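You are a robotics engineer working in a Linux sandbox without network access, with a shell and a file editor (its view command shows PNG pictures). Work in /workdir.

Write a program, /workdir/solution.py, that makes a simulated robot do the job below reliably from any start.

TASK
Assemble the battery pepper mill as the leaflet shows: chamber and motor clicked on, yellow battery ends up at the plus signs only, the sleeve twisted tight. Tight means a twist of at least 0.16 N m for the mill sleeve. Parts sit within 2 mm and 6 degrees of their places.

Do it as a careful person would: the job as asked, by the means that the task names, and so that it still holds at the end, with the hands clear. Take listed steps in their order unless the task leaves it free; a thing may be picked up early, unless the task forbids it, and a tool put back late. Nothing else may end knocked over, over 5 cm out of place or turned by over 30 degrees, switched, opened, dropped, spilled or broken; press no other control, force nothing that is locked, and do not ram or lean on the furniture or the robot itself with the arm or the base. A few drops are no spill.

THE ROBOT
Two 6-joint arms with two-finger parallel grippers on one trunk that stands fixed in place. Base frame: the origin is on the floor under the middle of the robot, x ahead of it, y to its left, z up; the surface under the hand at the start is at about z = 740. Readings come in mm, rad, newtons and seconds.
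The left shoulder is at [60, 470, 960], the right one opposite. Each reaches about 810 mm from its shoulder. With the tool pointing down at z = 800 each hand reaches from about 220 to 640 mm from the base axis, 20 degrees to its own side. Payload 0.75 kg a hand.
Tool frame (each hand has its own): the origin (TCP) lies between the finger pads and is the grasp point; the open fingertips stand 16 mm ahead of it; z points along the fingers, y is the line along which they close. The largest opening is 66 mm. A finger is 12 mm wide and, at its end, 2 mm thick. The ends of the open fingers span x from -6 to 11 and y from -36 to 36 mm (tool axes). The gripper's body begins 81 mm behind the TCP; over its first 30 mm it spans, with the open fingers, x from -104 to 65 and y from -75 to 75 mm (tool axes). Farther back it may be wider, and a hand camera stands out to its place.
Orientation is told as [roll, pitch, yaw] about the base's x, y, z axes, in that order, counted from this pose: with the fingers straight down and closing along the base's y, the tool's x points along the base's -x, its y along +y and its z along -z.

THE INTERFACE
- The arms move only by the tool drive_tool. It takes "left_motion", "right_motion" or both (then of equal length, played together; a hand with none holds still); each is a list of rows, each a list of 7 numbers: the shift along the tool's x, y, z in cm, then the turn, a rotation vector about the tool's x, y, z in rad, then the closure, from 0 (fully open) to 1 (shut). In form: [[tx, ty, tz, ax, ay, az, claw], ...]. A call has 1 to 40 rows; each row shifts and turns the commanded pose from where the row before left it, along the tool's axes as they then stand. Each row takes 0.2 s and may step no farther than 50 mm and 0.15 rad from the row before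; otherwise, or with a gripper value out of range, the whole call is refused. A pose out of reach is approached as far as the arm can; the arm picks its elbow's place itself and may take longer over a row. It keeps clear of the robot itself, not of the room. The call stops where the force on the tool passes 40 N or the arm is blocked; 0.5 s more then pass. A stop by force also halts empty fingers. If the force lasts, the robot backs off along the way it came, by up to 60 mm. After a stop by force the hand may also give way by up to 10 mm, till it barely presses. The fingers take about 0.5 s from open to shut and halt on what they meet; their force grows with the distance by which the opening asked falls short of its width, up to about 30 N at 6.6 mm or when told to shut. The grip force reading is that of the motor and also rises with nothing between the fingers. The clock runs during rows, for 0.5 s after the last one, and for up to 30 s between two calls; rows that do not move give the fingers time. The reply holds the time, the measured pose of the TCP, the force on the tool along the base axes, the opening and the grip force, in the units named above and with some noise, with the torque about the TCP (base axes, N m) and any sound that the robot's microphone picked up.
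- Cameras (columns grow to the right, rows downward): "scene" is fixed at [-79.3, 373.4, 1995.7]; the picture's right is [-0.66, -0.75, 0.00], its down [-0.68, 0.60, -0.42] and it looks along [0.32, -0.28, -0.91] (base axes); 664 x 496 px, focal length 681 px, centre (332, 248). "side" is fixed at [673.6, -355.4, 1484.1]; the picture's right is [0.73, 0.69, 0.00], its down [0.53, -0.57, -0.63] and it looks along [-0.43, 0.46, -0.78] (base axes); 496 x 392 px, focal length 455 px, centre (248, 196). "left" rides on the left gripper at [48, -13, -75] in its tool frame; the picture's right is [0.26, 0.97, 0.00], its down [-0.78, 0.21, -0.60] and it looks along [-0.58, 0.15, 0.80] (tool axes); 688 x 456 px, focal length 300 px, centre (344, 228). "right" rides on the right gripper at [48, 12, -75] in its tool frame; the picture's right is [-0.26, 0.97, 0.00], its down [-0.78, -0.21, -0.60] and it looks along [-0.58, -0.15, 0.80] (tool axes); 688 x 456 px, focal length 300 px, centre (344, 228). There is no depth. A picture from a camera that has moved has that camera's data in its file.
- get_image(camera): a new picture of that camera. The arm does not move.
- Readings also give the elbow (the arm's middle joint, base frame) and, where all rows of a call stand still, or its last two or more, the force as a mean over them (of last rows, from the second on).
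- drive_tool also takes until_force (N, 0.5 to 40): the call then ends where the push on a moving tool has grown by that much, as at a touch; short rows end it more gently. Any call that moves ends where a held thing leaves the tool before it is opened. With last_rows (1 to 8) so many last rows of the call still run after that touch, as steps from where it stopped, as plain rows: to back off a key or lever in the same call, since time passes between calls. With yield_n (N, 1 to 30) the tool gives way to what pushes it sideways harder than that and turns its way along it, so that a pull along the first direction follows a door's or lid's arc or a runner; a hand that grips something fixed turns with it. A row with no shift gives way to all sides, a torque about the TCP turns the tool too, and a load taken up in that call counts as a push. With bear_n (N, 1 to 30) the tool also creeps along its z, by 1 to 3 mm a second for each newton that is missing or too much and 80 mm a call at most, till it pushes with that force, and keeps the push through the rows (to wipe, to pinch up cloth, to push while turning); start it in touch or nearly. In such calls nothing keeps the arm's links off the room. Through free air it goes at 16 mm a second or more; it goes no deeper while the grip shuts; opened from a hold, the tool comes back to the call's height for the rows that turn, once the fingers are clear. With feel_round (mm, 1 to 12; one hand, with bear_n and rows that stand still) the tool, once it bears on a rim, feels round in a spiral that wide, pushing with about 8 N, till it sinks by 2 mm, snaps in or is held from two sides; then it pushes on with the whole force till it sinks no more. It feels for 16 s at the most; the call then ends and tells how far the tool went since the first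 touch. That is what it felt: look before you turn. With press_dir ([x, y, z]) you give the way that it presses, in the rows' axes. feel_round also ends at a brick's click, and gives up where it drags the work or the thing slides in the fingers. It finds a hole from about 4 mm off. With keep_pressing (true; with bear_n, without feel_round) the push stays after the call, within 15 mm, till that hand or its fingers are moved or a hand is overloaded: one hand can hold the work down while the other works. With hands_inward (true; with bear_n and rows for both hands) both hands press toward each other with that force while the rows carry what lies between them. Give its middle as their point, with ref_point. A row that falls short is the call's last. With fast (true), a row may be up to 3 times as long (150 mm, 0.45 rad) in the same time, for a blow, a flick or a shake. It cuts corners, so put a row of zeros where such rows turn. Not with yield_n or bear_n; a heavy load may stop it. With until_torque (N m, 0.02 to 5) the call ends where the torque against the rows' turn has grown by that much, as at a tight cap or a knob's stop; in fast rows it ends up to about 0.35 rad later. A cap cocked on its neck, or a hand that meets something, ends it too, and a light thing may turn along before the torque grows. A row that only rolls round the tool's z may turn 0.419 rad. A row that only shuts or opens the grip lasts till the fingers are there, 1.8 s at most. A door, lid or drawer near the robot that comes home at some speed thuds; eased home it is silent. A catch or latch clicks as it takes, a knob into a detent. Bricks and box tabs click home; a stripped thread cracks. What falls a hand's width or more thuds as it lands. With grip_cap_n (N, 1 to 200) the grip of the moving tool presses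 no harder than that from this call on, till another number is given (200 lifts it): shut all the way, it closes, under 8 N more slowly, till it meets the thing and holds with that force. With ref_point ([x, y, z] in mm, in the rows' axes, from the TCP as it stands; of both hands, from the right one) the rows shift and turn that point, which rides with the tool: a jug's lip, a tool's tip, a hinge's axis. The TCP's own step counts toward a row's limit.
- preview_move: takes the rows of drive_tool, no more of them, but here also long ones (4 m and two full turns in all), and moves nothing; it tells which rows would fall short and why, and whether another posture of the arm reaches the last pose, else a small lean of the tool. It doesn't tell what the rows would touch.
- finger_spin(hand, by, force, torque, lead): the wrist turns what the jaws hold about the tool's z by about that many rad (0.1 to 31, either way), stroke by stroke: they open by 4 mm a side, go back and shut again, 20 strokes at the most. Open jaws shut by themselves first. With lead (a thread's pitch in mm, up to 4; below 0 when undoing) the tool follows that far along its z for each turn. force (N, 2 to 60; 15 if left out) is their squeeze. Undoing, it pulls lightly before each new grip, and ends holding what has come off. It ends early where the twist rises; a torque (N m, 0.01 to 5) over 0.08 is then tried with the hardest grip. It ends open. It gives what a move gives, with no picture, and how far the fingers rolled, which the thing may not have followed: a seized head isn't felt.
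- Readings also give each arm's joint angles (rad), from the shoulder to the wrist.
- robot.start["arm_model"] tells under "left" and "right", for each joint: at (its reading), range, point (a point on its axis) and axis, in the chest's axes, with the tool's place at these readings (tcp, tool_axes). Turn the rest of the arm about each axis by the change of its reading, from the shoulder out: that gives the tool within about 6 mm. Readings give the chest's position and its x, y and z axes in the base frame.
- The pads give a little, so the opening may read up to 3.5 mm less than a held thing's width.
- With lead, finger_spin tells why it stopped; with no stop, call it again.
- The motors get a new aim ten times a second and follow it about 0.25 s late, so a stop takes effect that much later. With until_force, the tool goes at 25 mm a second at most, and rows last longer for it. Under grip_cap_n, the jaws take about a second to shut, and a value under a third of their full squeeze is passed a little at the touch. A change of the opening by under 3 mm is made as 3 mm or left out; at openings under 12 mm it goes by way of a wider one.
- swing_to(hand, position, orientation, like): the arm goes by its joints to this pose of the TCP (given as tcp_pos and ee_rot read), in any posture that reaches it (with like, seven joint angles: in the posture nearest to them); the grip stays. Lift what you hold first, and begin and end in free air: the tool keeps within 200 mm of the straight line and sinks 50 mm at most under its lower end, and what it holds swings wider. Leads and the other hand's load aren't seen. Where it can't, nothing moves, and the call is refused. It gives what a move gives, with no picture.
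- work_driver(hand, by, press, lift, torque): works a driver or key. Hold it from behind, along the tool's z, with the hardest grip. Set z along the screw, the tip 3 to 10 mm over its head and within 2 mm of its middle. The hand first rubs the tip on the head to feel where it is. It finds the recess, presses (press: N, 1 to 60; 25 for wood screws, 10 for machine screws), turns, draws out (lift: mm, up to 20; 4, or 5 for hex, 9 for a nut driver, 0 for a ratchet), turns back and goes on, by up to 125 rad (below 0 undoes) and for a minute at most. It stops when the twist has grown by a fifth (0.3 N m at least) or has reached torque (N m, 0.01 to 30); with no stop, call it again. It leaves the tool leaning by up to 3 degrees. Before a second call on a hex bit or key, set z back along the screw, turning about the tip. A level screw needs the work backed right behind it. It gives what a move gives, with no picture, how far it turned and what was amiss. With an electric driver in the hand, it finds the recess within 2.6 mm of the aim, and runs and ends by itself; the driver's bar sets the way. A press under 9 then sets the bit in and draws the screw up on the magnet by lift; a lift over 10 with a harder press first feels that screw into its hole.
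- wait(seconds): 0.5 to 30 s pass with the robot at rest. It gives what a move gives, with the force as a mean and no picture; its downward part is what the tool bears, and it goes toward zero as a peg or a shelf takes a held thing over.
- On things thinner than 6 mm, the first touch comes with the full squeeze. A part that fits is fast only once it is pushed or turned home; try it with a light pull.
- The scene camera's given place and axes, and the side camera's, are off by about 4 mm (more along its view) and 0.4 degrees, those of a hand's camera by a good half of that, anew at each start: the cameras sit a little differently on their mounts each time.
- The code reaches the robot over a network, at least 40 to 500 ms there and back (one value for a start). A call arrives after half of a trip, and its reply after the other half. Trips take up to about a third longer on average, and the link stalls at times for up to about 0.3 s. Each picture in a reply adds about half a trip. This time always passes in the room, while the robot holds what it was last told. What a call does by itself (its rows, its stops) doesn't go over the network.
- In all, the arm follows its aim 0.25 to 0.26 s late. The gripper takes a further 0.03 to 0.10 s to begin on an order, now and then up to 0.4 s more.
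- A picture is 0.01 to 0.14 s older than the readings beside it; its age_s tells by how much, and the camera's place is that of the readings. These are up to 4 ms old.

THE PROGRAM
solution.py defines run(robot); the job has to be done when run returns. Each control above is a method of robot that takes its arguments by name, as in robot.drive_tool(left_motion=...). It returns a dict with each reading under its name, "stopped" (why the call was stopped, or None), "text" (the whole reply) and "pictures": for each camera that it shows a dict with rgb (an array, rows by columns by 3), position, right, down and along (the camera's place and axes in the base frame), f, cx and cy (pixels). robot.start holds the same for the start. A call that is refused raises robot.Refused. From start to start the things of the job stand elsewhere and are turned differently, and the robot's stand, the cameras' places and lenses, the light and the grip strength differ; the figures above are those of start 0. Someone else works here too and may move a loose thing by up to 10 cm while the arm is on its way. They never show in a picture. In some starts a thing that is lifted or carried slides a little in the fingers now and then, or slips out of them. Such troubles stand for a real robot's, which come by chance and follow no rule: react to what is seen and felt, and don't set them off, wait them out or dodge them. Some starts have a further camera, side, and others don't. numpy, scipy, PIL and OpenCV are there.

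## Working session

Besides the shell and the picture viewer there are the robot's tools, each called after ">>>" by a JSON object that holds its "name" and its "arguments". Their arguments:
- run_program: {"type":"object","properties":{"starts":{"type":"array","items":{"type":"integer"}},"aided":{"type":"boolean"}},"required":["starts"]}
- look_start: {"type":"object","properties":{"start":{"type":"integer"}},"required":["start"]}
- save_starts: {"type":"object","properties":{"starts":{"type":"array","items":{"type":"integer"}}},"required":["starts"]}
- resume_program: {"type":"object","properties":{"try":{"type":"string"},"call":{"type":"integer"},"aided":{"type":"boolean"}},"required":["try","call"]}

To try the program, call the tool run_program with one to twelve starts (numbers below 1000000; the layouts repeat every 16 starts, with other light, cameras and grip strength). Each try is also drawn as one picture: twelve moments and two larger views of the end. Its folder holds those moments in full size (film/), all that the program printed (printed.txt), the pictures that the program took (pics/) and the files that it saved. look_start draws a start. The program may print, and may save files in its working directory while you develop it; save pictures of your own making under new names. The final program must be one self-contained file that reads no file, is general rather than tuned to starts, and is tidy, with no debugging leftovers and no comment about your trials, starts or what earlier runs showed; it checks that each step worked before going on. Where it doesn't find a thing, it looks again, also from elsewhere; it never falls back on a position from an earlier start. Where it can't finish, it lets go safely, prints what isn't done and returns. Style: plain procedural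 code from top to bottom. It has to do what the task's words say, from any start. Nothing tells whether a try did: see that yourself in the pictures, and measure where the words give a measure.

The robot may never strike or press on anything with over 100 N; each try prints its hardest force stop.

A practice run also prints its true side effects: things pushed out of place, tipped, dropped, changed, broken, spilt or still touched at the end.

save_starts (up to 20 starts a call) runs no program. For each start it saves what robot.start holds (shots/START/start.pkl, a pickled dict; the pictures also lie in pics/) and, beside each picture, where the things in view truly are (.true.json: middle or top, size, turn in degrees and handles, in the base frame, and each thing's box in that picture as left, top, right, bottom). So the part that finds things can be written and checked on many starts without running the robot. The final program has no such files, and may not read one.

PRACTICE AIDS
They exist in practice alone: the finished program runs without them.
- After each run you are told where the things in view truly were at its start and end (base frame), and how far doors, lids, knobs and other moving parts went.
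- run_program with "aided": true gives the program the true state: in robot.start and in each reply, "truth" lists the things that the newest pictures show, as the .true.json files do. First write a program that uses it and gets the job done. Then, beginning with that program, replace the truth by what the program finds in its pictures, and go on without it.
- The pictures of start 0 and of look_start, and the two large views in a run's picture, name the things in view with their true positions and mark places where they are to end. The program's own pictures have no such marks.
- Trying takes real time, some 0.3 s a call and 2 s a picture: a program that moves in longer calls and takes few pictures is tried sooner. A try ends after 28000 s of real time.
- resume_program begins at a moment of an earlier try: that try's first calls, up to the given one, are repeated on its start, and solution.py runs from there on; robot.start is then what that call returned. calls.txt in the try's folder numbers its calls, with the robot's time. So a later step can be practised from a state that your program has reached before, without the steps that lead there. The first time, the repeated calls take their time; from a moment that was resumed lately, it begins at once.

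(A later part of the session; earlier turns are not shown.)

```bash
cd /workdir && cat dev/src/j_grip.py dev/src/k_pick.py
```

```text
# ---------------------------------------------------------------- the mill

# The parts in the order of the leaflet.
ORDER = [FOOT, RING, SHAFT, CHAMBER, MOTOR, BATTERY, BATTERY, BATTERY, BATTERY, SLEEVE]
# For each part: the height of its lower end over the foot's, and the heights over that at which it first
# has to be in line, at which it meets its opening, and to which it has to come while it is held.
SEATS = {RING: (25, 16, 16, 11), SHAFT: (25, 16, 16, 0), CHAMBER: (34.2, 49, 7, 0), MOTOR: (72, 11, 7, 0),
         BATTERY: (141, 39, 36, 30), SLEEVE: (86, 113, 91, 0)}
THREAD_LENGTH = 3.0


def on_mill(shape):
    return next((part for part in WORLD.mill if part.shape is shape), None)


def seat_on(foot, shape, well=None):
    """Where a part belongs over the foot. The batteries for the minus wells go in upside down."""
    height, clear, entry, release = SEATS[shape]
    seat = new_part(shape, foot.pos + height * foot.rot[:, 2], foot.rot)
    if shape is BATTERY:
        seat.pos += on_mill(MOTOR).rot @ (WELLS[well] * [1, 1, 0])
        seat = seat if well in PLUS_WELLS else flipped(seat)
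    seat.clear, seat.hover, seat.entry, seat.release = clear, clear + 25, entry, release
    return seat


def next_seat():
    count, shape = len(WORLD.mill), ORDER[len(WORLD.mill)]
    return seat_on(WORLD.mill[0], shape, WORLD.wells[count - ORDER.index(BATTERY)] if shape is BATTERY else None)


# ---------------------------------------------------------------- choosing a grip

WIDTH = {FOOT: 52, RING: 26, SHAFT: 11, CHAMBER: 52, MOTOR: 45.6, BATTERY: 14, SLEEVE: 52}
# For each part: the heights at which it may be held, the best one first, and how far ahead of the TCP
# that point may then lie.
GRIPS = {FOOT: ((21,), (5,)), RING: ((14.5,), (11.5,)), SHAFT: ((35.5,), (11, 14)), CHAMBER: ((35,), (5,)),
         MOTOR: ((50, 65, 80, 95, 25), (4, 10)), BATTERY: ((25.2, 28.2, 22.2, 38, 12), (12.3, 13.8)),
         SLEEVE: ((85, 105, 65, 118, 25), (4, 10))}
# These parts drop into place by themselves once their ends are in. For each: the least and an ample gap
# between the fingers and the mill.
DROPPING = {RING: (-2, 2), BATTERY: (0, 3)}
AZIMUTHS = np.radians(np.arange(0, 360, 10))


def opening_for(shape):
    return min(WIDTH[shape] + 24, FULL_OPENING)


def new_grip(shape, lean, roll, height, reach):
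    """A way to hold a part, as its pose in the tool frame. At lean 0 the fingers come from over its top."""
    rot = tool_axes(0.0, np.pi / 2 - lean, roll)
    grip = new_part(shape, [0, 0, reach] - height * rot[2], rot.T)
    grip.reach = reach
    return grip


def grips(shape):
    """All ways to hold a part, each with how well it is liked. A big part should not point at the hand's camera."""
    heights, reaches = GRIPS[shape]
    for lean, roll, height, reach in itertools.product(np.radians(steps(0, 180, 15)), (0, np.pi), heights, reaches):
        grip = new_grip(shape, lean, roll, height, reach)
        grip.pos[0] += PAD_MIDDLE
        skin = grip.pos + shape.skin @ grip.rot.T
        in_the_way = shape.height > 100 and abs(grip.rot[:, 2] @ unit(camera_mount('left')[0] * [1, 0, 1])) > 0.9
        if min(solid_distance(solid, skin).min() for solid in BODY) > 8 and (lean > 0 or roll == 0):
            balance = 1 / (1 + ((height - heights[0]) / 35) ** 2)
            yield (1 - 0.1 * lean) * balance * 0.5 ** (in_the_way + reaches.index(reach)), grip


def stand_off(grip):
    """How far the hand has to draw back for its fingertips to be well clear of the part."""
    skin = grip.pos + grip.shape.skin @ grip.rot.T
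    return FINGERTIP - skin[np.abs(skin[:, 0]) < 20, 2].min(initial=grip.reach) + 24


def way_out(grip, rot):
    """The shift that takes open fingers clear of a part that they have put on the mill."""
    return 40 * UP if grip.shape is BATTERY else -stand_off(grip) * rot[..., 2]


def tool_poses(grip, pos, rot):
    """Poses of the tool that go with a grip and the part's pose, turned all round the part's axis."""
    axes = rot @ about(2, AZIMUTHS) @ grip.rot.T
    return pos - axes @ grip.pos, axes


def ease(hand, pos, rot, shifts):
    """How comfortably (up to 1) the arm takes tool poses and these shifts from them, and the postures."""
    q = np.array([inverse(hand, pos + shift, rot) for shift in [0] + shifts])
    comfort = np.minimum(ramp(leeway(q), 0.03, 0.3), ramp(q[..., 2], 0.45, 1.0)).min(axis=0)
    return np.where(np.abs(q - q[0]).max(axis=(0, 2)) < 0.9, comfort, 0), q


def roominess(hand, postures, limits, width, ignore):
    """From 0 to 1: how the gaps round an arm in some postures compare with the least and the ample ones."""
    gaps = [clearance(hand, q, width, ignore=ignore, other=parked(OTHER[hand])) for q in postures]
    return np.sqrt(np.minimum.reduce([ramp(gap, *limit) for gap, limit in zip(gaps, limits)]))


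def table_options(hand, grip, place, ignore, least=0.0):
    """For each azimuth: how good a grip is to take a part from a place, or to set it down there (0: no good).

    Also gives the postures at the place, drawn back from it, and lifted.
    """
    pos, rot = tool_poses(grip, place.pos + 2 * UP * bool(grip.hand), upright_to(place.rot[:, 2]))
    value, q = ease(hand, pos, rot, [-stand_off(grip) * rot[..., 2], 40 * UP])
    value *= ramp(-rot[:, 2, 2], 0, 0.4) * (1 - ramp(np.abs(rot[:, 2, 1]), 0.1, 0.7))
    good = value > least
    value[~good] = 0
    if good.any():
        value[good] *= roominess(hand, [q[0, good], q[:2, good].mean(axis=0), q[1, good]],
                                 [(-0.5, 8), (3, 10), (8, 18)], opening_for(grip.shape), ignore)
        if grip.shape is BATTERY:
            value[good] *= roominess(hand, [q[0, good]], [(0.5, 1.5)], WIDTH[BATTERY], ignore)
    return value, q


def seat_options(hand, grip, seat, ignore, least=0.0):
    """For each azimuth: how good a grip is to bring a part to its seat.

    Also gives the postures at the seat, hovering over it, and drawn away from it.
    """
    pos, rot = tool_poses(grip, seat.pos + seat.release * UP, seat.rot)
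    value, q = ease(hand, pos, rot, [(seat.hover - seat.release) * UP, way_out(grip, rot)])
    good = value > least
    value[~good] = 0
    if good.any():
        tightest = DROPPING.get(grip.shape, (-1.5 if grip.hand else 0.5, 6))
        value[good] *= roominess(hand, q[:, good], [tightest, (8, 18), (5, 15)], WIDTH[grip.shape] + 5, ignore)
    return value, q


def ways_for(options, place, ignore):
    """The ways to hold a part at a place, the best first: (value, hand, grip)."""
    ways = [(liking * options(hand, grip, place, ignore)[0].max(), hand, grip)
            for liking, grip in grips(place.shape) for hand in HANDS]
    ways = [(value * (1 - whim), hand, grip) for (value, hand, grip), whim in zip(ways, whims(len(ways))) if value > 0]
    return sorted(ways, key=lambda way: -way[0])


def takes(part, ignore):
    return [(1.0, part.hand, part)] if part.hand else ways_for(table_options, part, ignore)


def best_way(ways, options, goal, ignore, least=0.0):
    """Of some ways to hold a part, the best one that also serves at a goal: (value, hand, grip)."""
    best = (least, None, None)
    for value, hand, grip in ways:
        if value > best[0]:
            value *= options(hand, grip, goal, ignore, best[0] / value)[0].max()
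            best = max(best, (value, hand, grip), key=lambda way: way[0])
    return best


def choose(hand, value, q, task):
    """The best of the options that the arm can get to; it goes there. Gives the option's index."""
    worth = value * (1 - whims(len(value))) - np.nan_to_num(sweep(q, posture(hand))) / 20000
    for i in np.argsort(-np.where(value > 0, worth, -9))[:4]:
        path = plan_path(hand, q[i]) if value[i] > 0 else None
        if path:
            take_path(hand, path)
            return i
    raise Trouble(f'the {hand} hand finds no way to {task}')


# ---------------------------------------------------------------- room on the table

def room_at(points, ignore):
    """The level distance from some points to the nearest thing that stands or lies on the table."""
    things = [part.pos + part.shape.skin @ part.rot.T for part in WORLD.parts if part not in ignore and not part.hand]
    things = np.concatenate(things + [post.corners for post in WORLD.posts] + [np.zeros((1, 3))])
    room = norm(points[..., None, :2] - things[:, :2]).min(axis=-1)
    return np.minimum.reduce([room] + [solid_distance(solid, points) for solid in WORLD.stands + WORLD.clutter])


def level_room(points):
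    """The distance from some points to the nearest edge of a board."""
    edges = ndimage.maximum_filter(WORLD.floor, 3) != ndimage.minimum_filter(WORLD.floor, 3)
    return CELL * ndimage.distance_transform_edt(~edges)[cells(points)]


def floor_spots(low, high, step):
    spots = grid_points(low, high, step, [0.0]).reshape(-1, 3)
    spots[:, 2] = WORLD.floor[cells(spots)]
    return spots


def table_places(part, hands, inset=100):
    """Free, level places within some hands' reach, and in from the table's edge, to stand or lay a part at."""
    shape, spots = part.shape, floor_spots((260, -225), (490, 400), 15.0)
    worth = np.minimum(room_at(spots, [part]), 110) + np.minimum(level_room(spots), 15 + shape.height / 2)
    worth -= 0.15 * norm(spots[:, :2] - [360, 80])
    worth -= 2 * (np.min([norm(spots - SHOULDER[hand]) for hand in hands], axis=0) - 640).clip(min=0)
    worth -= (170 - norm(spots - mill_site(part).pos)).clip(min=0) + 2 * (WORLD.edge + inset - spots[:, 0]).clip(min=0)
    for _ in range(6):
        spot = spots[worth.argmax()]
        worth[norm(spots - spot) < 70] = -np.inf
        for axis in [UP] * (shape is not BATTERY) + list(heading(AZIMUTHS[::3], 0 * AZIMUTHS[::3]).T):
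            place = new_part(shape, spot + resting_height(shape, axis) * UP - axis * shape.height / 2, upright_to(axis))
            skin = place.pos + shape.skin @ place.rot.T
            if room_at(skin, [part]).min() > 25 and level_room(skin).min() > 6 and skin[:, 0].min() > WORLD.edge + 30:
                yield place


def stopover(part, onward):
    """The best way to take a part to a place on the table: (value, hand, grip, place).

    Onward is a function that tells how good a place is for going on from there.
    """
    ways, best = takes(part, [part]), (0.0, None, None, None)
    for place in table_places(part, {way[1] for way in ways}) if ways else ():
        value, hand, grip = best_way(ways, table_options, place, [part], best[0])
        if hand:
            best = max(best, (min(value, onward(place)), hand, grip, place), key=lambda way: way[0])
            if best[0] > min(0.7 * ways[0][0], 0.3):
                break
    return best


def stopover_toward(part, options, goal):
    """The best stopover for a part that is then to be taken on to a goal."""
    arrivals = ways_for(options, goal, [part])
    return stopover(part, lambda place: best_way(arrivals, table_options, place, [part])[0])


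TURNER, HOLDER = 'left', 'right'
TURNING_GRIP = new_grip(SLEEVE, 0.0, 0.0, 105, 4)
HOLDING_GRIPS = [new_grip(MOTOR, np.radians(lean), 0.0, 3, 5) for lean in (80, 75, 70)]


def mill_worth(spots, ignore):
    """From 0 to 1: how good some spots are for the mill to stand at, for both arms' reach and for room."""
    value = np.ones(len(spots))
    for hand, grip in ((TURNER, TURNING_GRIP), (HOLDER, HOLDING_GRIPS[1])):
        pos, rot = tool_poses(grip, spots[:, None] + SEATS[grip.shape][0] * UP, np.eye(3))
        rot = np.tile(rot, (len(spots), 1, 1))
        comfort = ease(hand, pos.reshape(-1, 3), rot, [-stand_off(grip) * rot[..., 2]])[0]
        value = np.minimum(value, comfort.reshape(len(spots), -1).max(axis=1))
    for part in WORLD.parts:
        if part.shape in (MOTOR, BATTERY, SLEEVE) and part not in ignore and not part.hand:
            value *= 0.2 + 0.8 * ramp(norm(spots - middle(part)), 80, 100 if part.shape is MOTOR else 125)
            for end in middle(part) + np.outer([-80, 80], part.rot[:, 2]) if part.shape is BATTERY else ():
                value *= 0.2 + 0.8 * ramp(norm(spots - end), 55, 80)
    value *= ramp(norm(spots[:, :2] - [340, 100]), 500, 0) * ramp(spots[:, 0], 230, 300)
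    value *= ramp(spots[:, 0] - WORLD.edge, 30, 55)
    return value * ramp(room_at(spots, ignore), 32, 65) * ramp(level_room(spots), 25, 36)


def mill_site(*ignore):
    """The foot, if it stands well where it is, or else the best place for it."""
    if WORLD.mill:
        return WORLD.mill[0]
    feet, spots = loose_parts(FOOT), floor_spots((285, 20), (450, 200), 10.0)
    worth = mill_worth(spots, [*feet, *ignore])
    for foot in feet:
        if foot.rot[2, 2] > 0.995 and not foot.hand:
            if mill_worth(foot.pos[None], [foot, *ignore])[0] >= min(0.5, 0.7 * worth.max()):
                return foot
    return new_part(FOOT, spots[worth.argmax()], np.eye(3))


# ---------------------------------------------------------------- measuring parts

SURE = 0.28
# How far a part may be off, as shifts and turns: in the tool's axes when held, else in those of the base.
IN_HAND = np.array([2.5, 0.5, 2.5, 0.025, 0.1, 0.025])
ON_TABLE = np.array([2.0, 2.0, 1.0, 0.01, 0.01, 0.001])
NEARBY = np.vstack([np.zeros(3), ring_points(14.0, 0.0, AZIMUTHS[::6])])


def others_than(*parts):
    return [part for part in WORLD.parts if part not in parts]


def loose_parts(shape):
    return [part for part in others_than(*WORLD.mill) if part.shape is shape]


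def group_score(group):
    """How well the last fit laid some parts' edges on those in the pictures. Batteries shade one another."""
    support = sum(part.support for part in group)
    shade = max(0.9 + 0.1 * sum(part.shape is BATTERY and part.support > 0 for part in group), 1)
    return shade * sum(part.score * part.support for part in group) / support if support >= 25 else 0.0


def states(parts):
    return [(part, dict(vars(part))) for part in parts]


def recall(saved, rot=np.eye(3), shift=0.0):
    for part, state in saved:
        vars(part).update(state, pos=rot @ state['pos'] + shift, rot=rot @ state['rot'])


def refit(groups, views, **options):
    """Fits groups of parts to pictures and tells whether they show each group; if not, nothing is moved."""
    before = states(part for group, _ in groups for part in group)
    if views:
        fit_groups(groups, views, WORLD.parts, **options)
        if all(group_score(group) > SURE for group, _ in groups):
            return True
    recall(before)
    return False


def best_fit(group, views, moves, spread):
    """Like refit, for a group that may have moved: it is tried after each move (a turn and a shift)."""
    before, best = states(group), (0.0, None)
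    for i, (rot, shift) in enumerate(moves if views else ()):
        recall(before, rot, shift)
        for share, starts in ((1.0, 100), (0.8, 30)):
            fit_groups([(group, share * spread)], views, WORLD.parts, starts=starts)
        score, support = group_score(group), sum(part.support for part in group)
        merit = score * support ** 0.5 * (score > SURE) * (0.85 if i else 1)
        best = max(best, (merit, states(group)), key=lambda tried: tried[0])
        TRACE.append('%.2f' % group_score(group))  # DEV
    recall(best[1] or before)
    print('DEV locate', group[-1].shape.name, len(group), len(views), *TRACE[:12], 'best %.2f' % group_score(group), (middle(group[0]) - middle(Record(**before[0][1]))).round(1), np.degrees(angle_between(group[0].rot[:, 2], before[0][1]['rot'][:, 2])).round(1)); TRACE.clear()  # DEV
    return best[1] is not None


def locate(group, views, shifts=NEARBY):
    return best_fit(group, views, [(np.eye(3), shift) for shift in shifts], ON_TABLE * [2.5, 2.5, 1, 1, 1, 1])


def colour_at(part, radius, heights, colour, views):
    """How like a colour (0 to 1) some rings round a part look, where the pictures show them."""
    rings, seen = ring_points(radius, np.array(heights)[:, None], AZIMUTHS).reshape(-1, 3), [np.zeros(5)]
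    for view in views:
        pos, rot = world_pose(part, view)
        points = pos + rings @ rot.T
        seen.append(sample(layers(view)[colour], project(view, points)[0][None])[0, visible(view, points, WORLD.parts)])
    return np.concatenate(seen).mean() / 255


def polarity(battery, views):
    """Above 0 if a battery's yellow end is where its model has it, below 0 if it is the other end."""
    def yellowness(heights):
        return colour_at(battery, 7.5, heights, 'yellow', views) - colour_at(battery, 7.5, heights, 'green', views)
    return yellowness((39, 45)) - yellowness((5, 11))


def start_over(reason):
    """Breaks off a step, so that the table is looked over anew."""
    WORLD.in_doubt = True
    raise Trouble(reason)


def lose(part):
    WORLD.parts.remove(part)
    WORLD.decoys.append(part)
    start_over(f'the {part.shape.name} is not where it was taken to be')


def check_neighbours(hand, place):
    """Looks whether the loose parts that someone could have moved to a place still lie where they were."""
    views = []
    for part in others_than(*WORLD.mill):
        if not part.hand and part.shape is not BATTERY and norm(middle(part) - middle(place)) < 190:
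            points = skin_points(part)
            shown = [view for view in views if visible(view, points, others_than(part)).mean() > 0.9]
            shown = shown or [view for view in [look_at(hand, points, [], [part], 160.0)] if view]
            if shown and not locate([part], shown, NEARBY[:1]):
                start_over(f'the {part.shape.name} seems to have been moved')
            views += [view for view in shown if view not in views]


def examine(hand, part):
    """Fits a loose part to close pictures, also trying it upright, leaning and upside down. Gives the pictures."""
    shape, views, others = part.shape, inspect(hand, part, 2), others_than(part)
    if not views:
        raise Trouble(f'the {hand} hand finds no place from which to see the {shape.name}')
    locate([part], views)
    twins = []
    for start in (part, flipped(part)):
        for twin in slanted(start) + [new_part(shape, start.pos, start.rot)]:
            fit_part(twin, views, 2.5, 0.1, others, starts=50)
            twins.append(twin)
        if abs(start.rot[2, 2]) > 0.9:
            axis = np.sign(start.rot[2, 2]) * UP
            centre = np.r_[middle(part)[:2], WORLD.floor[cells(middle(part))] + shape.height / 2]
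            twins.append(new_part(shape, centre - axis * shape.height / 2, aligned(twins[-1].rot, UP, axis)))
            fit_groups([([twins[-1]], ON_TABLE * [1.3, 1.3, 1, 0.6, 0.6, 1])], views, others, starts=50)
    best = max(twins, key=lambda twin: twin.score * twin.support ** 0.5 * (1 + 0.1 * (twin.rot[2, 2] > 0.999)))
    print('DEV examine', shape.name, [(round(float(t.score), 2), int(t.support), round(float(np.degrees(np.arccos(t.rot[2, 2]))))) for t in twins], (middle(best) - middle(part)).round(1), middle(best).round(1))  # DEV
    if best.score < SURE:
        lose(part)
    part.pos, part.rot = best.pos, best.rot
    print('DEV polarity', polarity(part, views)) if shape is BATTERY else 0  # DEV
    if (shape is RING and part.rot[2, 2] < -0.5) or (shape is BATTERY and polarity(part, views) < 0):
        part.pos, part.rot = flipped(part).pos, flipped(part).rot
    note_cradle(part)
    return views


def between_pads(part):
    """Whether the axis of a held part passes behind the fingertips."""
    points = part.pos + steps(0, part.shape.height, 1)[:, None] * part.rot[:, 2]
    return np.any((np.abs(points[:, 0] - PAD_MIDDLE) < 8) & (points[:, 2] < FINGERTIP))


def check_hold(hand):
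    """Looks how the part lies in the hand: it may slide, or swing about the line between the pads."""
    part, view = ARM[hand].held, steady_look(hand)
    pinch, centre, axis = part.reach * UP, middle(part), part.rot[:, 2]
    swings = about(1, np.radians([0, 15, -15, 30, -30, 45, -45, 60, -60, 75, -75, 90, -90]))
    moves = [(rot, pinch + outward * UP - rot @ (pinch + slide * axis))
             for slide, outward in ((0, 0), (-10, 0), (10, 0), (0, 8)) for rot in swings]
    seen = holds(hand, part.shape) and best_fit([part], [view], moves, IN_HAND * [1.5, 1, 1.5, 1, 1, 1])
    part.slipping = not (seen and between_pads(part))
    if part.slipping:
        raise Trouble(f'the {part.shape.name} is not held as it should be')
    if norm(middle(part) - centre) > 7 or angle_between(part.rot[:, 2], axis) > 0.15:
        raise Trouble(f'the {part.shape.name} has slid in the fingers')
    return view


# ---------------------------------------------------------------- picking up and setting down

def holds(hand, shape):
    return -6 < ARM[hand].width - WIDTH[shape] < 2.5


def centre_on(hand, pos, rot):
    """Brings the middle between the fingers onto that of this pose, so that both touch at once."""
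    for _ in range(4):
        aside = pose_error(hand, pos, rot)[0] @ rot * [1, 1, 0]
        TRACE.append('c%.1f,%.1f' % tuple(aside[:2]))  # DEV
        if np.all(np.abs(aside) < [0.9, 0.45, 1]):
            break
        nudge(hand, np.zeros(3), 0.7 * rot @ aside, rot)
    print('DEV centre', *TRACE) if LOUD > 1 else 0; TRACE.clear()  # DEV


def grasp(hand, part, grip, like):
    """Advances the open fingers round a part and shuts them, gently at first."""
    rot = aligned(like, grip.rot[:, 2], part.rot[:, 2])
    pos = part.pos - rot @ grip.pos
    WORLD.in_doubt = bool(glide(hand, pos, rot, np.zeros(3), rot[:, 2]) > 3)
    if not WORLD.in_doubt:
        centre_on(hand, pos, rot)
        set_opening(hand, 0.0, grip_cap_n=6)
        set_opening(hand, 0.0, grip_cap_n=200)
        pause()
        print('DEV closed', part.shape.name, ARM[hand].width, WORLD.reply[hand + '_gripper_force'])  # DEV
        if holds(hand, part.shape):
            return
    open_and_leave(hand, opening_for(part.shape), -stand_off(grip) * rot[:, 2])
    raise Trouble(f'the fingers did not get hold of the {part.shape.name}')


def open_and_leave(hand, width, shift):
    set_opening(hand, width)
    pause()
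    shift_hand(hand, shift)


def pick(hand, part, grip, views):
    """Takes a part up from where it lies. If it does not stay put in the fingers, it is lowered back."""
    value, q = table_options(hand, grip, part, [part])
    set_opening(hand, opening_for(part.shape))
    best = choose(hand, value, q[1], f'take the {part.shape.name}')
    views, examined = views + [steady_look(hand)], middle(part)
    if not locate([part], views[-1:]) or norm(middle(part) - examined) > 5:
        raise Trouble(f'the {part.shape.name} is not seen where it lay a moment ago')
    fit_part(part, views, 1.5, 0.03, WORLD.parts)
    grasp(hand, part, grip, forward(hand, q[0, best])[1])
    (origin, frame), lying = tool_pose(hand), states([part])
    pos, rot = (part.pos - origin) @ frame, frame.T @ part.rot
    along = (grip.reach * UP - pos) @ rot[:, 2]
    pinch, level = (pos + along * rot[:, 2]) * [1, 0, 1], unit(rot[:, 2] * [1, 0, 1])
    part.pos, part.rot, part.reach = pinch - along * level, aligned(rot, UP, level), grip.reach
    part.hand, ARM[hand].held = hand, part
    shift_hand(hand, 45 * UP)
    withdraw(hand)
    if not attempt(lambda: check_hold(hand)):
        if holds(hand, part.shape):
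            glide(hand, origin, frame, np.zeros(3), -UP)
            let_go(hand, opening_for(part.shape), -stand_off(grip) * frame[:, 2])
            recall(lying)
        raise Trouble(f'the {part.shape.name} has to be taken anew')


def let_go(hand, width, shift):
    part = ARM[hand].held
    (part.pos, part.rot), part.hand, ARM[hand].held = world_pose(part), None, None
    open_and_leave(hand, width, shift)


def put_down(hand, place):
    """Sets the held part down on the table."""
    part = ARM[hand].held
    if not WORLD.troubles:
        check_neighbours(OTHER[hand], place)
    park(OTHER[hand])
    value, q = table_options(hand, part, place, [part])
    best = choose(hand, value, q[2], f'set the {part.shape.name} down')
    check_hold(hand)
    rot = aligned(forward(hand, q[0, best])[1], part.rot[:, 2], place.rot[:, 2])
    if glide(hand, place.pos - rot @ part.pos - 2 * UP, rot, middle(part), -UP) > 7:
        WORLD.clutter.append(hull(skin_points(place)))
        start_over(f'something is in the way where the {part.shape.name} is to be set down')
    let_go(hand, opening_for(part.shape), -stand_off(part) * rot[:, 2])


def lower_blindly(hand):
    """Lowers a part that is held in an unknown way onto a free spot until it touches, and lets go."""
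    part, rot = ARM[hand].held, tool_axes(AZIMUTHS, np.pi / 2, 0.0)
    park(OTHER[hand])
    for place in table_places(part, [hand], 150):
        pos = np.r_[middle(place)[:2], WORLD.floor[cells(middle(place))] + FINGERTIP + 3]
        value, q = ease(hand, pos, rot, [part.shape.height * UP])
        if value.any():
            value[value > 0] *= ramp(clearance(hand, q[0, value > 0], FULL_OPENING), -1, 9)
            glide(hand, pos, rot[choose(hand, value, q[1], f'lay the {part.shape.name} down')], np.zeros(3), -UP)
            let_go(hand, FULL_OPENING, 60 * UP)
            lose(part)
    raise Trouble(f'there is no room to lay the {part.shape.name} down')


def detours(part, options, goal, least):
    """Moves on the table that open a way from a part to a goal: (value, hand, grip, place, the part to move)."""
    yield stopover_toward(part, options, goal) + (part,)
    for other in others_than(part, *WORLD.mill):
        if not part.hand and norm(middle(other) - middle(part)) < 200:
            freed = best_way(takes(part, [part, other]), options, goal, [part, other])[0]
            if freed > least:
                yield stopover(other, lambda place: freed * (norm(middle(place) - middle(part)) > 150)) + (other,)


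def get_hold(part, options, goal):
    """Takes a part with a grip that brings it to a goal, and gives the hand.

    Where there is no good grip, it moves the part or one that is in the way instead, and gives None.
    """
    def plan():
        return best_way(takes(part, [part]), options, goal, [part])

    views = []
    if not part.hand:
        hand = plan()[1] or ('left' if part.pos[1] > 0 else 'right')
        park(OTHER[hand])
        views = examine(hand, part)
    value, hand, grip = plan()
    print('DEV plan', part.shape.name, round(value, 2), hand, grip and (round(np.degrees(np.arccos(-grip.rot[2, 2]))), grip.reach), WORLD.reply['t'])  # DEV
    place, moved = None, part
    if value < 0.2:
        detour = max(detours(part, options, goal, 2 * value), key=lambda way: way[0])
        print('DEV detour', detour[0], detour[1], detour[3] and middle(detour[3]), detour[4].shape.name)  # DEV
        if detour[0] > (2 + 2 * WORLD.detours) * value:
            value, hand, grip, place, moved = detour
            WORLD.detours += 1
    if not hand:
        if WORLD.troubles % 3 == 2 and not part.hand:
            lose(part)
        raise Trouble(f'there is no way to take the {part.shape.name} to its place')
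    park(OTHER[hand])
    if not moved.hand:
        pick(hand, moved, grip, views if moved is part else examine(hand, moved))
    if place:
        put_down(hand, place)
    return None if place else hand
```

```bash
cd /workdir && cat dev/src/l_place.py; grep -n -A8 '^SURVEY' dev/src/*.py; grep -n 'AREA_\|PARKING' dev/src/*.py | cut -c1-170
```

```text
# ---------------------------------------------------------------- putting a part on the mill

SNAPPING = (CHAMBER, MOTOR)
MOST_CHECKS = 3
# The openings at which both fingertips meet the top of a part.
TIP_OPENING = {RING: 19, SHAFT: 0, CHAMBER: 46, MOTOR: 0, BATTERY: 0}


def pose_over(part, seat, height, like):
    """The tool's pose that has the held part this high over its seat."""
    rot = aligned(like, part.rot[:, 2], seat.rot[:, 2])
    return seat.pos + height * WORLD.mill[0].rot[:, 2] - rot @ part.pos, rot


def ends(seat):
    """The heights, in a part's own frame, of its lower and its upper end when it is on the mill."""
    return (0.0, seat.shape.height) if seat.rot[2, 2] > 0 else (seat.shape.height, 0.0)


def junction(seat, heights):
    """Points round a part's seat, at some heights over it."""
    base, radius = seat.pos + ends(seat)[0] * seat.rot[:, 2], max(seat.shape.radius, 13) + 1.5
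    return np.concatenate([base + ring_points(radius, height, AZIMUTHS[::3]) for height in heights])


def settle(mill):
    """Stands the model of the mill upright on the table, as the fits would let it drift."""
    foot, top = mill[0], middle(mill[-1])
    rot = aligned(np.eye(3), foot.rot[:, 2], UP)
    shift = np.r_[(top - rot @ top)[:2], WORLD.floor[cells(foot.pos)] - rot[2] @ foot.pos]
    recall(states(mill), rot, shift)


def measure(views, scale, *groups):
    """Fits the mill, and further groups of parts, to the same pictures. From scale 1 on it may have been pushed."""
    views, spread = [view for view in views if view], np.r_[ON_TABLE[:5], 0.04 if on_mill(MOTOR) else 0.001]
    settle(WORLD.mill)
    if scale >= 1 and not locate(WORLD.mill, views):
        start_over('the mill is not where it was taken to be')
    if not refit([*groups, (WORLD.mill, spread * max(scale, 0.8))], views):
        raise Trouble('the pictures do not show the mill and its next part as they should be')


def line_up(hand):
    """Brings the held part to just over its opening, measuring with both hands' cameras. Gives the tool's axes."""
    part, helper, seat = ARM[hand].held, OTHER[hand], next_seat()
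    value, q = seat_options(hand, part, seat, [part])
    best = choose(hand, value, q[1], f'bring the {part.shape.name} to the mill')
    like = forward(hand, q[0, best])[1]

    def side_view(known):
        points = junction(next_seat(), [seat.clear + 1, seat.clear + 14])
        return look_at(helper, points, [known], [part], 120.0, q[:, best], steepest=0.7)

    measure([side_view(check_hold(hand)), steady_look(hand)], 1.5, ([part], IN_HAND * 1.5))
    if norm(next_seat().pos - seat.pos) > 12:
        raise Trouble('the mill has been moved')
    for height in (8, 6, 4):
        seat = next_seat()
        glide(hand, *pose_over(part, seat, seat.clear + height, like), part.pos + ends(seat)[0] * part.rot[:, 2], -UP)
        first = steady_look(helper)
        views = [first, side_view(first), look(hand)]
        before = world_pose(part)[0] - seat.pos
        measure(views, 0.7, ([part], IN_HAND * 0.7))
        print('DEV lined', [bool(v) for v in views], (world_pose(part)[0] - next_seat().pos - before).round(1), round(part.score, 2), round(group_score(WORLD.mill), 2))  # DEV
        if norm(world_pose(part)[0] - next_seat().pos - before) < 1.8:
            break
    return like


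def yielding(hand, point):
    """The change of an arm's command that presses a point of the tool straight down with 1 N more."""
    pos, rot = tool_pose(hand)
    return -jacobian(hand, posture(hand), pos + rot @ point)[2] / STIFFNESS


def clicked():
    return 'snap' in WORLD.sounds


def press(hand, point, most):
    """Presses straight down with a point of the tool, harder and harder until it snaps; then eases off."""
    arm, (pos, rot) = ARM[hand], tool_pose(hand)
    jac, way = jacobian(hand, posture(hand), pos + rot @ point), yielding(hand, point)
    lag, load = arm.command - arm.read, 0
    while load < most and not clicked():
        miss = pose_error(hand, pos, rot, point)[0]
        if miss[2] > 7 or arm.force[2] > 33:
            break
        drive(hand, [arm.command + 4 * way + np.linalg.solve(jac, np.r_[miss[:2], np.zeros(4)])], rest=2)
        load += 4
        print('DEV press', load, (-pose_error(hand, pos, rot, point)[0]).round(1), np.degrees(turn_vector(tool_pose(hand)[1] @ rot.T)).round(1), arm.force) if LOUD > 1 else 0  # DEV
    drive(hand, [arm.read + lag + 2 * way], rest=2)
    print('DEV eased', load, (-pose_error(hand, pos, rot, point)[0]).round(1), arm.force)  # DEV


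def release_height(hand, seat, like):
    """How far over its seat the held part is let go: if it can drop into place, where the fingers are still clear."""
    part = ARM[hand].held
    for height in steps(seat.release, seat.entry - 3, 1) if part.shape in DROPPING else [seat.release]:
        q = posture_near(hand, *pose_over(part, seat, height, like), posture(hand))
        if clearance(hand, q, WIDTH[part.shape] + 5)[0] > 2.5:
            break
    return height


def put_on(hand):
    """Lowers the held part into its place, clicks it on if it is of that kind, and lets go."""
    part, like = ARM[hand].held, line_up(hand)
    seat, snaps = next_seat(), part.shape in SNAPPING
    tip, goal = part.pos + ends(seat)[0] * part.rot[:, 2], release_height(hand, seat, like) - 2.0 * snaps
    WORLD.sounds = ''
    if part.shape is SLEEVE:
        glide(hand, *pose_over(part, seat, seat.entry + 1, like), tip, -UP)
    height = goal + glide(hand, *pose_over(part, seat, goal, like), tip, -UP)
    print('DEV height', round(height, 1), 'entry', seat.entry, 'goal', goal, ARM[hand].force)  # DEV
    if height > min(seat.entry - 2, seat.release + 6):
        raise Trouble(f'the {part.shape.name} stops {height:.0f} mm over its place')
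    if snaps:
        press(hand, tip, 36)
    width = WIDTH[part.shape] + 5 if part.shape in DROPPING else opening_for(part.shape)
    let_go(hand, width, way_out(part, tool_pose(hand)[1]))
    part.pos, part.rot, part.checks = seat.pos, aligned(part.rot, UP, seat.rot[:, 2]), MOST_CHECKS


def seen_on_mill(part, views):
    """Fits the next part to pictures, at or over its seat, and tells whether they show it there."""
    seat, spread = next_seat(), np.array([1, 1, 3, 0.02, 0.02, 0.02])
    twins = [new_part(part.shape, seat.pos + rise * UP, part.rot) for rise in steps(0, seat.entry, 9)]
    for twin in twins:
        fit_part(twin, views, spread[:3], spread[3:], others_than(part))
    best = max(twins, key=lambda twin: twin.score * twin.support ** 0.5)
    part.pos, part.rot = best.pos, best.rot
    print('DEV seated?', [(round(float(t.score), 2), int(t.support)) for t in twins], colour_at(part, 10.6, [16.6], 'red', views) if part.shape is RING else polarity(part, views) if part.shape is BATTERY else '')  # DEV
    if part.shape is RING and colour_at(part, 10.6, [16.6], 'red', views) > 0.5:
        return False
    if part.shape is BATTERY and polarity(part, views) < 0.1:
        return False
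    return refit([([part], spread), (WORLD.mill, ON_TABLE)], views) or refit([([part], spread)], views)


def push_home(part):
    """Presses a part that is in line down with the fingertips."""
    shape, upper = part.shape, ends(part)[1]
    grip = new_grip(shape, np.pi * (upper == 0), 0.0, upper, FINGERTIP)
    grip.pos[0] = 4 * (TIP_OPENING[shape] == 0)
    hand = max(HANDS, key=lambda hand: table_options(hand, grip, part, WORLD.parts)[0].max())
    value, q = table_options(hand, grip, part, [part] + WORLD.mill)
    park(OTHER[hand])
    set_opening(hand, TIP_OPENING[shape])
    best = choose(hand, value, q[1], f'press the {shape.name}')
    side = look_at(OTHER[hand], skin_points(part), [], [part], 150.0, q[:2, best], steepest=0.7)
    if not refit([([part] + WORLD.mill, ON_TABLE)], [view for view in (side, steady_look(hand)) if view]):
        raise Trouble(f'the {shape.name} is not seen under the fingertips')
    rot = aligned(forward(hand, q[0, best])[1], UP, -UP)
    sunk = middle(part)[2] - middle(next_seat())[2] + 2
    if glide(hand, part.pos - rot @ grip.pos - sunk * UP, rot, FINGERTIP * UP, -UP) > 1:
        press(hand, FINGERTIP * UP, 40 if shape in SNAPPING else 8)
    shift_hand(hand, 40 * UP)


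def add_part():
    """Puts the next part on the mill, or makes a move that prepares that."""
    seat = next_seat()
    loose = loose_parts(seat.shape)
    if len(loose) > 1:
        loose.sort(key=lambda part: (not part.hand, -best_way(takes(part, [part]), seat_options, seat, [part])[0]))
    hand = get_hold(loose[0], seat_options, seat)
    if hand:
        put_on(hand)


def check_seat(part):
    """Counts a part as fitted once it is seen in its place, and presses it if it is not home.

    When its checks are used up, it counts as loose again, and so is taken off and put on anew.
    """
    shape, views = part.shape, []
    part.checks -= 1
    points = junction(next_seat(), SEATS[shape][2] + np.array([1, 14]) if shape.radius < 20 else [-20, 25])
    for hand in HANDS:
        views += filter(None, [look_at(hand, points, views, [part], 110 + 0.4 * shape.height,
                                       steepest=0.8 if shape is RING else 0.6)])
    settle(WORLD.mill + [part])
    if not locate(WORLD.mill + [part], views) or not seen_on_mill(part, views):
        lose(part)
    seat = next_seat()
    off, lean = middle(part) - middle(seat), angle_between(part.rot[:, 2], seat.rot[:, 2])
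    print('DEV off seat', shape.name, off.round(1), np.degrees(lean).round(1), round(part.score, 2), part.support, WORLD.sounds)  # DEV
    if norm(off[:2]) > 2.5 or lean > 0.1 or off[2] > 1.6 or (shape in SNAPPING and part.checks and not clicked()):
        if part.checks and shape in TIP_OPENING:
            push_home(part)
        raise Trouble(f'the {shape.name} was not home: {norm(off):.1f} mm and {np.degrees(lean):.0f} degrees off')
    part.pos, part.rot, part.checks = seat.pos, aligned(part.rot, UP, seat.rot[:, 2]), 0
    WORLD.mill.append(part)


def read_labels():
    """Finds out which wells are at the plus labels. Of each kind, the one farther from the batteries comes first."""
    motor, views = on_mill(MOTOR), []
    top = motor.pos + np.concatenate([ring_points(23.5, height, AZIMUTHS[::3]) for height in (LABEL_FROM, 106)])
    for hand in HANDS:
        views += filter(None, [look_at(hand, top, views, [motor], 130.0, steepest=0.75)])
    if not turn_to_labels(motor, views, others_than(motor)):
        raise Trouble('the labels of the motor cannot be read')
    measure(views, 1.0)
    source = SHOULDER['left' if sum(part.pos[1] - motor.pos[1] for part in loose_parts(BATTERY)) > 0 else 'right']
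    WORLD.wells = [well for kind in (PLUS_WELLS, MINUS_WELLS)
                   for well in sorted(kind, key=lambda well: (motor.rot @ WELLS[well]) @ (source - motor.pos))]


def set_up_foot():
    """Stands the foot where both hands can work on the mill, unless it stands at such a place."""
    foot, site = loose_parts(FOOT)[0], mill_site()
    print('DEV foot', foot.pos.round(), site.pos.round())  # DEV
    if site is not foot:
        hand = get_hold(foot, table_options, site)
        if hand:
            put_down(hand, site)
        return
    park('right')
    examine('left', foot)
    if foot.rot[2, 2] > 0.995:
        WORLD.mill = [foot]


def may_roll(part):
    """Whether a part lies aslant, with one end on a board, so that a touch of the board can set it rolling."""
    return part.shape in (MOTOR, SLEEVE) and not part.hand and 0.09 < abs(part.rot[2, 2]) < 0.5


def secure(part):
    """Moves a part that may roll away to a level place, if it can be taken well."""
    value, hand, grip, place = stopover_toward(part, seat_options, seat_on(mill_site(part), part.shape))
    print('DEV secure', part.shape.name, value, hand, place and (middle(place), place.rot[:, 2]))  # DEV
    WORLD.securings += 1
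    if value > 0.1:
        park(OTHER[hand])
        pick(hand, part, grip, examine(hand, part))
        put_down(hand, place)


dev/src/e_cal.py:4:SURVEY = [(290, 70, 965, 0, 90, 10), (260, 60, 1000, 0, 90, 20), (440, 150, 980, 0, 90, -10),
dev/src/e_cal.py-5-          (400, 380, 990, -110, 75, -150), (410, 290, 1000, -110, 45, -170), (320, 340, 990, -40, 45, -170),
dev/src/e_cal.py-6-          (450, 320, 970, -60, 45, -110), (380, 380, 970, -90, 60, -110), (450, 260, 955, 0, 90, 70),
dev/src/e_cal.py-7-          (330, 240, 1000, 40, 60, 170), (350, 180, 1000, 40, 30, -160), (480, 200, 965, 30, 60, -170),
dev/src/e_cal.py-8-          (300, 420, 980, -30, 38, 40)]
dev/src/e_cal.py-9-PARKING = (300, 340, 1020, 0, 90, 0)
dev/src/e_cal.py-10-# How far each arm may be off: joint zeros, their change with the angle, the base, the camera's mount.
dev/src/e_cal.py-11-CALIBRATION_SPREAD = np.tile([0.03, 0.02, 0.02, 0.04, 0.04, 0.08] + [0.002] * 12
dev/src/e_cal.py-12-                             + [1, 1, 1, 0.005, 0.005, 0.0001] + [3, 2, 3, 0.003, 0.003, 0.003], 2)
dev/src/e_cal.py:9:PARKING = (300, 340, 1020, 0, 90, 0)
dev/src/g_find.py:3:AREA_LOW, AREA_HIGH = np.array([160.0, -480.0]), np.array([740.0, 600.0])
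dev/src/g_find.py:61:    index = np.clip((points[..., :2] - AREA_LOW) / CELL + 0.5, 0, np.array(WORLD.floor.shape) - 1).astype(int)
dev/src/g_find.py:77:    grid = grid_points(AREA_LOW, AREA_HIGH, CELL, [BOARD])[:, :, 0]
dev/src/g_find.py:86:    best *= np.all((grid[..., :2] > AREA_LOW + 90) & (grid[..., :2] < AREA_HIGH - 100), axis=-1)
dev/src/g_find.py:111:    grid, tones = grid_points((WORLD.edge + 16, AREA_LOW[1]), AREA_HIGH, 3.0, [TABLE + 15])[:, :, 0], []
dev/src/h_plan.py:113:    return mirrored_posture(hand, PARKING)
dev/src/n_search.py:99:    fine, coarse = (colour_volume(views, AREA_LOW, AREA_HIGH, voxel) for voxel in (3.5, 7))
dev/src/o_main.py:79:    WORLD.floor = np.full(grid_points(AREA_LOW, AREA_HIGH, CELL, [TABLE]).shape[:2], TABLE)
dev/src/o_main.py:80:    WORLD.edge, WORLD.rng = AREA_LOW[0], np.random.default_rng(0)
```

```bash
cd /workdir && cat dev/load.py; cat dev/src/z_dev.py | cut -c1-220; cat dev/full.py; cat dev/h.py | head -40; ls runs/047_start267/pics | sed -n '300,420p' | grep png | tr '\n' ' '
```

```text
import glob,sys,json
sys.path.insert(0,'dev')
for _f in sorted(glob.glob('dev/src/[a-z]_*.py')): exec(compile(open(_f).read(),_f,'exec'))
from mosaic import mosaic
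print=builtins.print; LOUD=False
import os
class Lazy(Record):
    @property
    def rgb(self):
        if '_rgb' not in vars(self): self._rgb=np.ascontiguousarray(cv2.imread(self.file)[...,::-1])
        return self._rgb
def pic_file(run,v):
    return pic_list(run)[v.index]
import functools
@functools.lru_cache(None)
def pic_list(run):
    return [f for f in sorted(glob.glob(run+'/pics/*.png'),key=lambda f:int(os.path.basename(f).split('_')[0])) if '/000_' not in f]
def views_from_pics(run,first=0,last=1e9):
    V=[]
    calls=[int(l.split()[0]) for l in open(run+'/calls.txt') if 'get_image' in l]
    for f,n in zip(pic_list(run),calls):
        h=f[:-4].split('_')[-1]
        if h not in HANDS or not first<n<=last: continue
        d=json.load(open(f[:-4]+'.json')); R=turn(turn_vector(np.array([d['right'],d['down'],d['along']]).T)); P=np.array(d['position'])
        place,axes=camera_mount(h); rot=R@axes.T; cal=ARM[h].calibration; set_calibration(h,np.zeros(30)); lo,hi=JOINT_LOW.copy(),JOINT_HIGH.copy(); JOINT_LOW[:]=-9; JOINT_HIGH[:]=9
        q=inverse(h,P-rot@place,rot); o=parked(OTHER[h]); JOINT_LOW[:]=lo; JOINT_HIGH[:]=hi; set_calibration(h,cal)
        v=Lazy(camera=h,file=f,f=d['f'],layers={},centre=np.array([d['cx'],d['cy']])-.5,given_pos=P,given_rot=R,reads={h:q,OTHER[h]:o},widths={h:66. for h in HANDS},n=n,index=len(V)); place_view(v); V.append(v)
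    return V
def load_views(f):
    a,V=undump(f); ARM.update(a); [set_calibration(h,np.r_[x.offset,np.zeros(18),x.mount]) for h,x in a.items() if not hasattr(x,'base')]; V=[v for v in V if v.camera in HANDS]
    for i,v in enumerate(V):
        v.layers={}; v.index=i
        if not hasattr(v,'rgb'): v.__class__=Lazy; v.file=pic_file(os.path.dirname(f),v); place_view(v)
        if not hasattr(v,'hands'): v.hands={v.camera:(v.tool_pos,v.tool_rot,v.width)}; v.reads={v.camera:v.read}; v.widths={v.camera:v.width}
    return V
def overlay(v,parts,focus=None,n=420,zoom=1.5,g=0.75,size=None):
    focus=focus or parts[0]; p,R=world_pose(focus,v); c,d=project(v,p+R[:,2]*focus.shape.height/2)
    r=(size or zoom*np.hypot(focus.shape.radius,focus.shape.height/2))/max(d,50)*v.f
    M=np.array([[2*r/n,0,c[0]-r],[0,2*r/n,c[1]-r]])
    im=cv2.warpAffine(v.rgb[...,::-1],M,(n,n),flags=cv2.INTER_CUBIC|cv2.WARP_INVERSE_MAP)
    im=np.clip((im/255.)**g*270,0,255).astype(np.uint8)
    for part in parts:
        p,R=world_pose(part,v); P,W,N=model_edges(part.shape,(v.pos-p)@R,max(d,50)/v.f*r/20)[:3]; P=P@R.T+p; Q=P+0.6*N@R.T
        k=~behind_grippers(v,Q)
        for o in parts: k&=~behind_part(o,v,Q)
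        for x in (project(v,P[k])[0]-c+r)*n/(2*r):
            if np.abs(x).max()<3000: cv2.circle(im,(int(x[0]*8),int(x[1]*8)),8,(255,255,0) if part is focus else (255,0,255),-1,cv2.LINE_AA,3)
    return im
RUNS={int(f.split('start')[-1])%16:f for f in glob.glob('runs/006_start*')+glob.glob('runs/009_start*')}
def load_survey(s):
    V=load_views(RUNS[s]+'/views.pkl')
    n,a,w=undump('dev/cal/%d.pkl'%s); ARM.update(a); vars(WORLD).update(w); [place_view(v) for v in V]
    for v in V: v.hands={v.camera:v.hands[v.camera]}
    return V
def truth(s):
    out={}
    for f in glob.glob('shots/%d/pics/*.true.json'%s):
        d=json.load(open(f)); d=d if isinstance(d,list) else d.get('things',d)
        for t in d:
            k=[k for k in ('foot','ring','shaft','chamber','motor','sleeve','leaflet') if t['name'].endswith(k) or t['name']==k+' unit'] or (['battery'] if t['name']=='battery' else [])
            m=t.get('centre')
            if k and all(norm(np.array(m)-x)>2 for x in out.get(k[0],[])): out.setdefault(k[0],[]).append(np.array(m,float))
    return out
SHAPES={s.name:s for s in (FOOT,RING,SHAFT,CHAMBER,MOTOR,BATTERY,SLEEVE)}

def true_things(s):
    out=[]
    for f in glob.glob('shots/%d/pics/*.true.json'%s):
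        for t in json.load(open(f))['things']:
            if 'centre' in t and all(t['name']!=o['name'] or norm(np.array(t['centre'])-o['centre'])>2 for o in out): out.append(t)
    return out
NAMES={'mill foot':FOOT,'burr ring':RING,'burr shaft':SHAFT,'pepper chamber':CHAMBER,'motor unit':MOTOR,'battery':BATTERY,'mill sleeve':SLEEVE}
def true_parts(s):
    out=[]
    for t in true_things(s):
        if t['name'] in NAMES:
            sh=NAMES[t['name']]; ax=heading(np.radians(t['yaw']+90),np.radians(90-t['tilt']))
            out.append(new_part(sh,np.array(t['centre'])-ax*sh.height/2,upright_to(ax))); out[-1].true=np.array(t['centre']); out[-1].t=t
    return out
def load_ck(f):
    n,a,w=undump(f); ARM.update(a); vars(WORLD).update(w); vars(WORLD).setdefault('clutter',[]); WORLD.reply={'t':0}
# ---------------------------------------------------------------- dev helpers
import pickle, time, base64, zlib
np.set_printoptions(precision=2, suppress=True, linewidth=200)
import builtins, traceback
def print(*a, **k):
    with open('log.txt', 'a') as f: builtins.print(*a, file=f)
class Spy:
    def __init__(self, robot, n=0):
        self.robot = robot; self.start = robot.start; self.Refused = robot.Refused; self.n = n; self.truth = robot.start.get('truth')
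    def __getattr__(self, name):
        def call(**kw):
            r = getattr(self.robot, name)(**kw); self.n += 1
            if name == 'get_image' and r.get('truth'): self.truth = r['truth']
            if name != 'get_image':
                std = ('stops so far', 't:', 'left_', 'right_', 'chest', 'left joints', 'right joints', 'truth')
                extra = [l for l in r['text'].split('\n') if not l.startswith(std)]
                if extra: print('   #%d %s %s: %s' % (self.n, name, {k: v for k, v in kw.items() if 'motion' not in k}, ' | '.join(extra)[:600]))
            return r
        return call
VIEWS = []
def slim(v):
    return Record(**{k: x for k, x in vars(v).items() if k in ('camera','f','centre','pos','rot','given_pos','given_rot','reads','widths','hands','tag','n')}, layers={})
def checkpoint(name):
    w = {k: v for k, v in vars(WORLD).items() if k not in ('robot', 'reply', 'views')}
    dump('ck_' + name, (WORLD.robot.n, ARM, w)); print('CHECKPOINT', name, 'call', WORLD.robot.n, 't', WORLD.reply['t'])
def restore(robot, blob):
    n, arms, w = undump(zlib.decompress(base64.b64decode(blob)))
    ARM.update(arms); vars(WORLD).update(w); [vars(WORLD).setdefault(k,v) for k,v in (('detours',0),('securings',3),('edge',185.),('clutter',[]))]; [vars(p).setdefault('slipping',False) for p in WORLD.parts]; WORLD.robot
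    take_readings(robot.start if 't' in robot.start else WORLD.robot.wait(seconds=0.5))
_look = look
def look(camera):
    v = _look(camera); v.n = WORLD.robot.n; v.index = len(VIEWS); VIEWS.append(slim(v)); return v
def dump_views(name='views'):
    dump(name, (ARM, VIEWS))

class Pk(pickle.Pickler):
    def persistent_id(self,o):
        if o is Record: return 'Record'
        if isinstance(o,Record) and hasattr(o,'field'): return 'S'+o.name
class Unpk(pickle.Unpickler):
    def persistent_load(self,k):
        return Record if k=='Record' else {s.name:s for s in (FOOT,RING,SHAFT,CHAMBER,MOTOR,BATTERY,SLEEVE)}[k[1:]]
    def find_class(self,m,n):
        return Record if n=='SimpleNamespace' else super().find_class(m,n)
def dump(name,obj):
    with open(name+'.pkl','wb') as f: Pk(f).dump(obj)
def undump(f):
    import io
    return Unpk(open(f,'rb') if isinstance(f,str) else io.BytesIO(f)).load()
LOUD=True
TRACE=[]
def rel(tag):
    if WORLD.robot.truth:
        T={t['name']:t for t in WORLD.robot.truth}
        if 'motor unit' not in T or 'mill sleeve' not in T: look(HOLDER); T={t['name']:t for t in WORLD.robot.truth}
        print('DEV rel',tag,[(k[-6:],T[k]['yaw'],T[k]['centre'][2]) for k in ('pepper chamber','motor unit','mill sleeve') if k in T], (T['motor unit']['yaw']-T['mill sleeve']['yaw'])%360 if 'motor unit' in T and 'mill s

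def rel_step():
    if not WORLD.robot.truth: return ''
    look(HOLDER); T={t['name']:t for t in WORLD.robot.truth}
    try: return '(%d,%d,%.0f)'%((T['motor unit']['yaw']-T['mill sleeve']['yaw'])%360,T['motor unit']['yaw'],ARM[TURNER].force[2])
    except KeyError: return '(?)'
@guarded
def run(robot):
    global LOUD; LOUD=2
    if 'BLOB' in globals():
        restore(robot,BLOB); work()
    else: _run(Spy(robot))
    builtins.print(left_to_do())
def T(az,dip,roll): return tool_axes(*np.radians([az,dip,roll]))
def snap(c,tag):
    v=look(c); v.tag=tag; print('pic',len(VIEWS)-1,c,tag,v.n); return v
def state(tag=''):
    print('STATE',tag,'t',WORLD.reply['t'],[(p.shape.name,middle(p).round(1).tolist()) for p in WORLD.mill])
def guarded(f):
    def g(robot):
        try: f(robot)
        except Exception: print(traceback.format_exc())
        dump_views()
    return g
_fit_groups=fit_groups
FITS=[]
def fit_groups(groups,views,*a,**k):
    r=_fit_groups(groups,views,*a,**k)
    if LOUD: FITS.append(([Record(**vars(p)) for g,_ in groups for p in g],[v.index for v in views]))
    return r
_dump_views=dump_views
def dump_views():
    _dump_views(); dump('fits',FITS)
def step_done():
    pause(); WORLD.nstep=getattr(WORLD,'nstep',0)+1; checkpoint('%d'%WORLD.nstep); print('=== mill',len(WORLD.mill),WORLD.mill and WORLD.mill[0].pos.round(1),'cpu %.0f'%time.process_time(),'MB',__import__('resource').getrusage(0).ru_maxrss//1024); dump_views()
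_run=run
1371_right.png 1374_right.png 1377_right.png 137_left.png 1380_right.png 1383_right.png 1387_right.png 1390_right.png 1393_right.png 1396_right.png 1399_right.png 1406_left.png 1409_left.png 140_left.png 1412_left.png 1415_left.png 1418_left.png 1421_left.png 1424_left.png 1427_left.png 1430_left.png 1433_left.png 1436_left.png 1439_left.png 143_left.png 1442_left.png 1447_right.png 1450_right.png 1453_right.png 1457_right.png 1460_right.png 1463_right.png 1466_right.png 1469_right.png 1472_right.png 1475_right.png 1478_right.png 147_left.png 1481_right.png 1484_right.png 1491_left.png 1494_left.png 1497_left.png 1500_left.png 1503_left.png 1506_left.png 1509_left.png 150_left.png 1512_left.png 1515_left.png 1518_left.png 1521_left.png 1524_left.png 1528_left.png 1533_right.png 1536_right.png 1539_right.png 153_left.png 1542_right.png 1545_right.png 1548_right.png 
```

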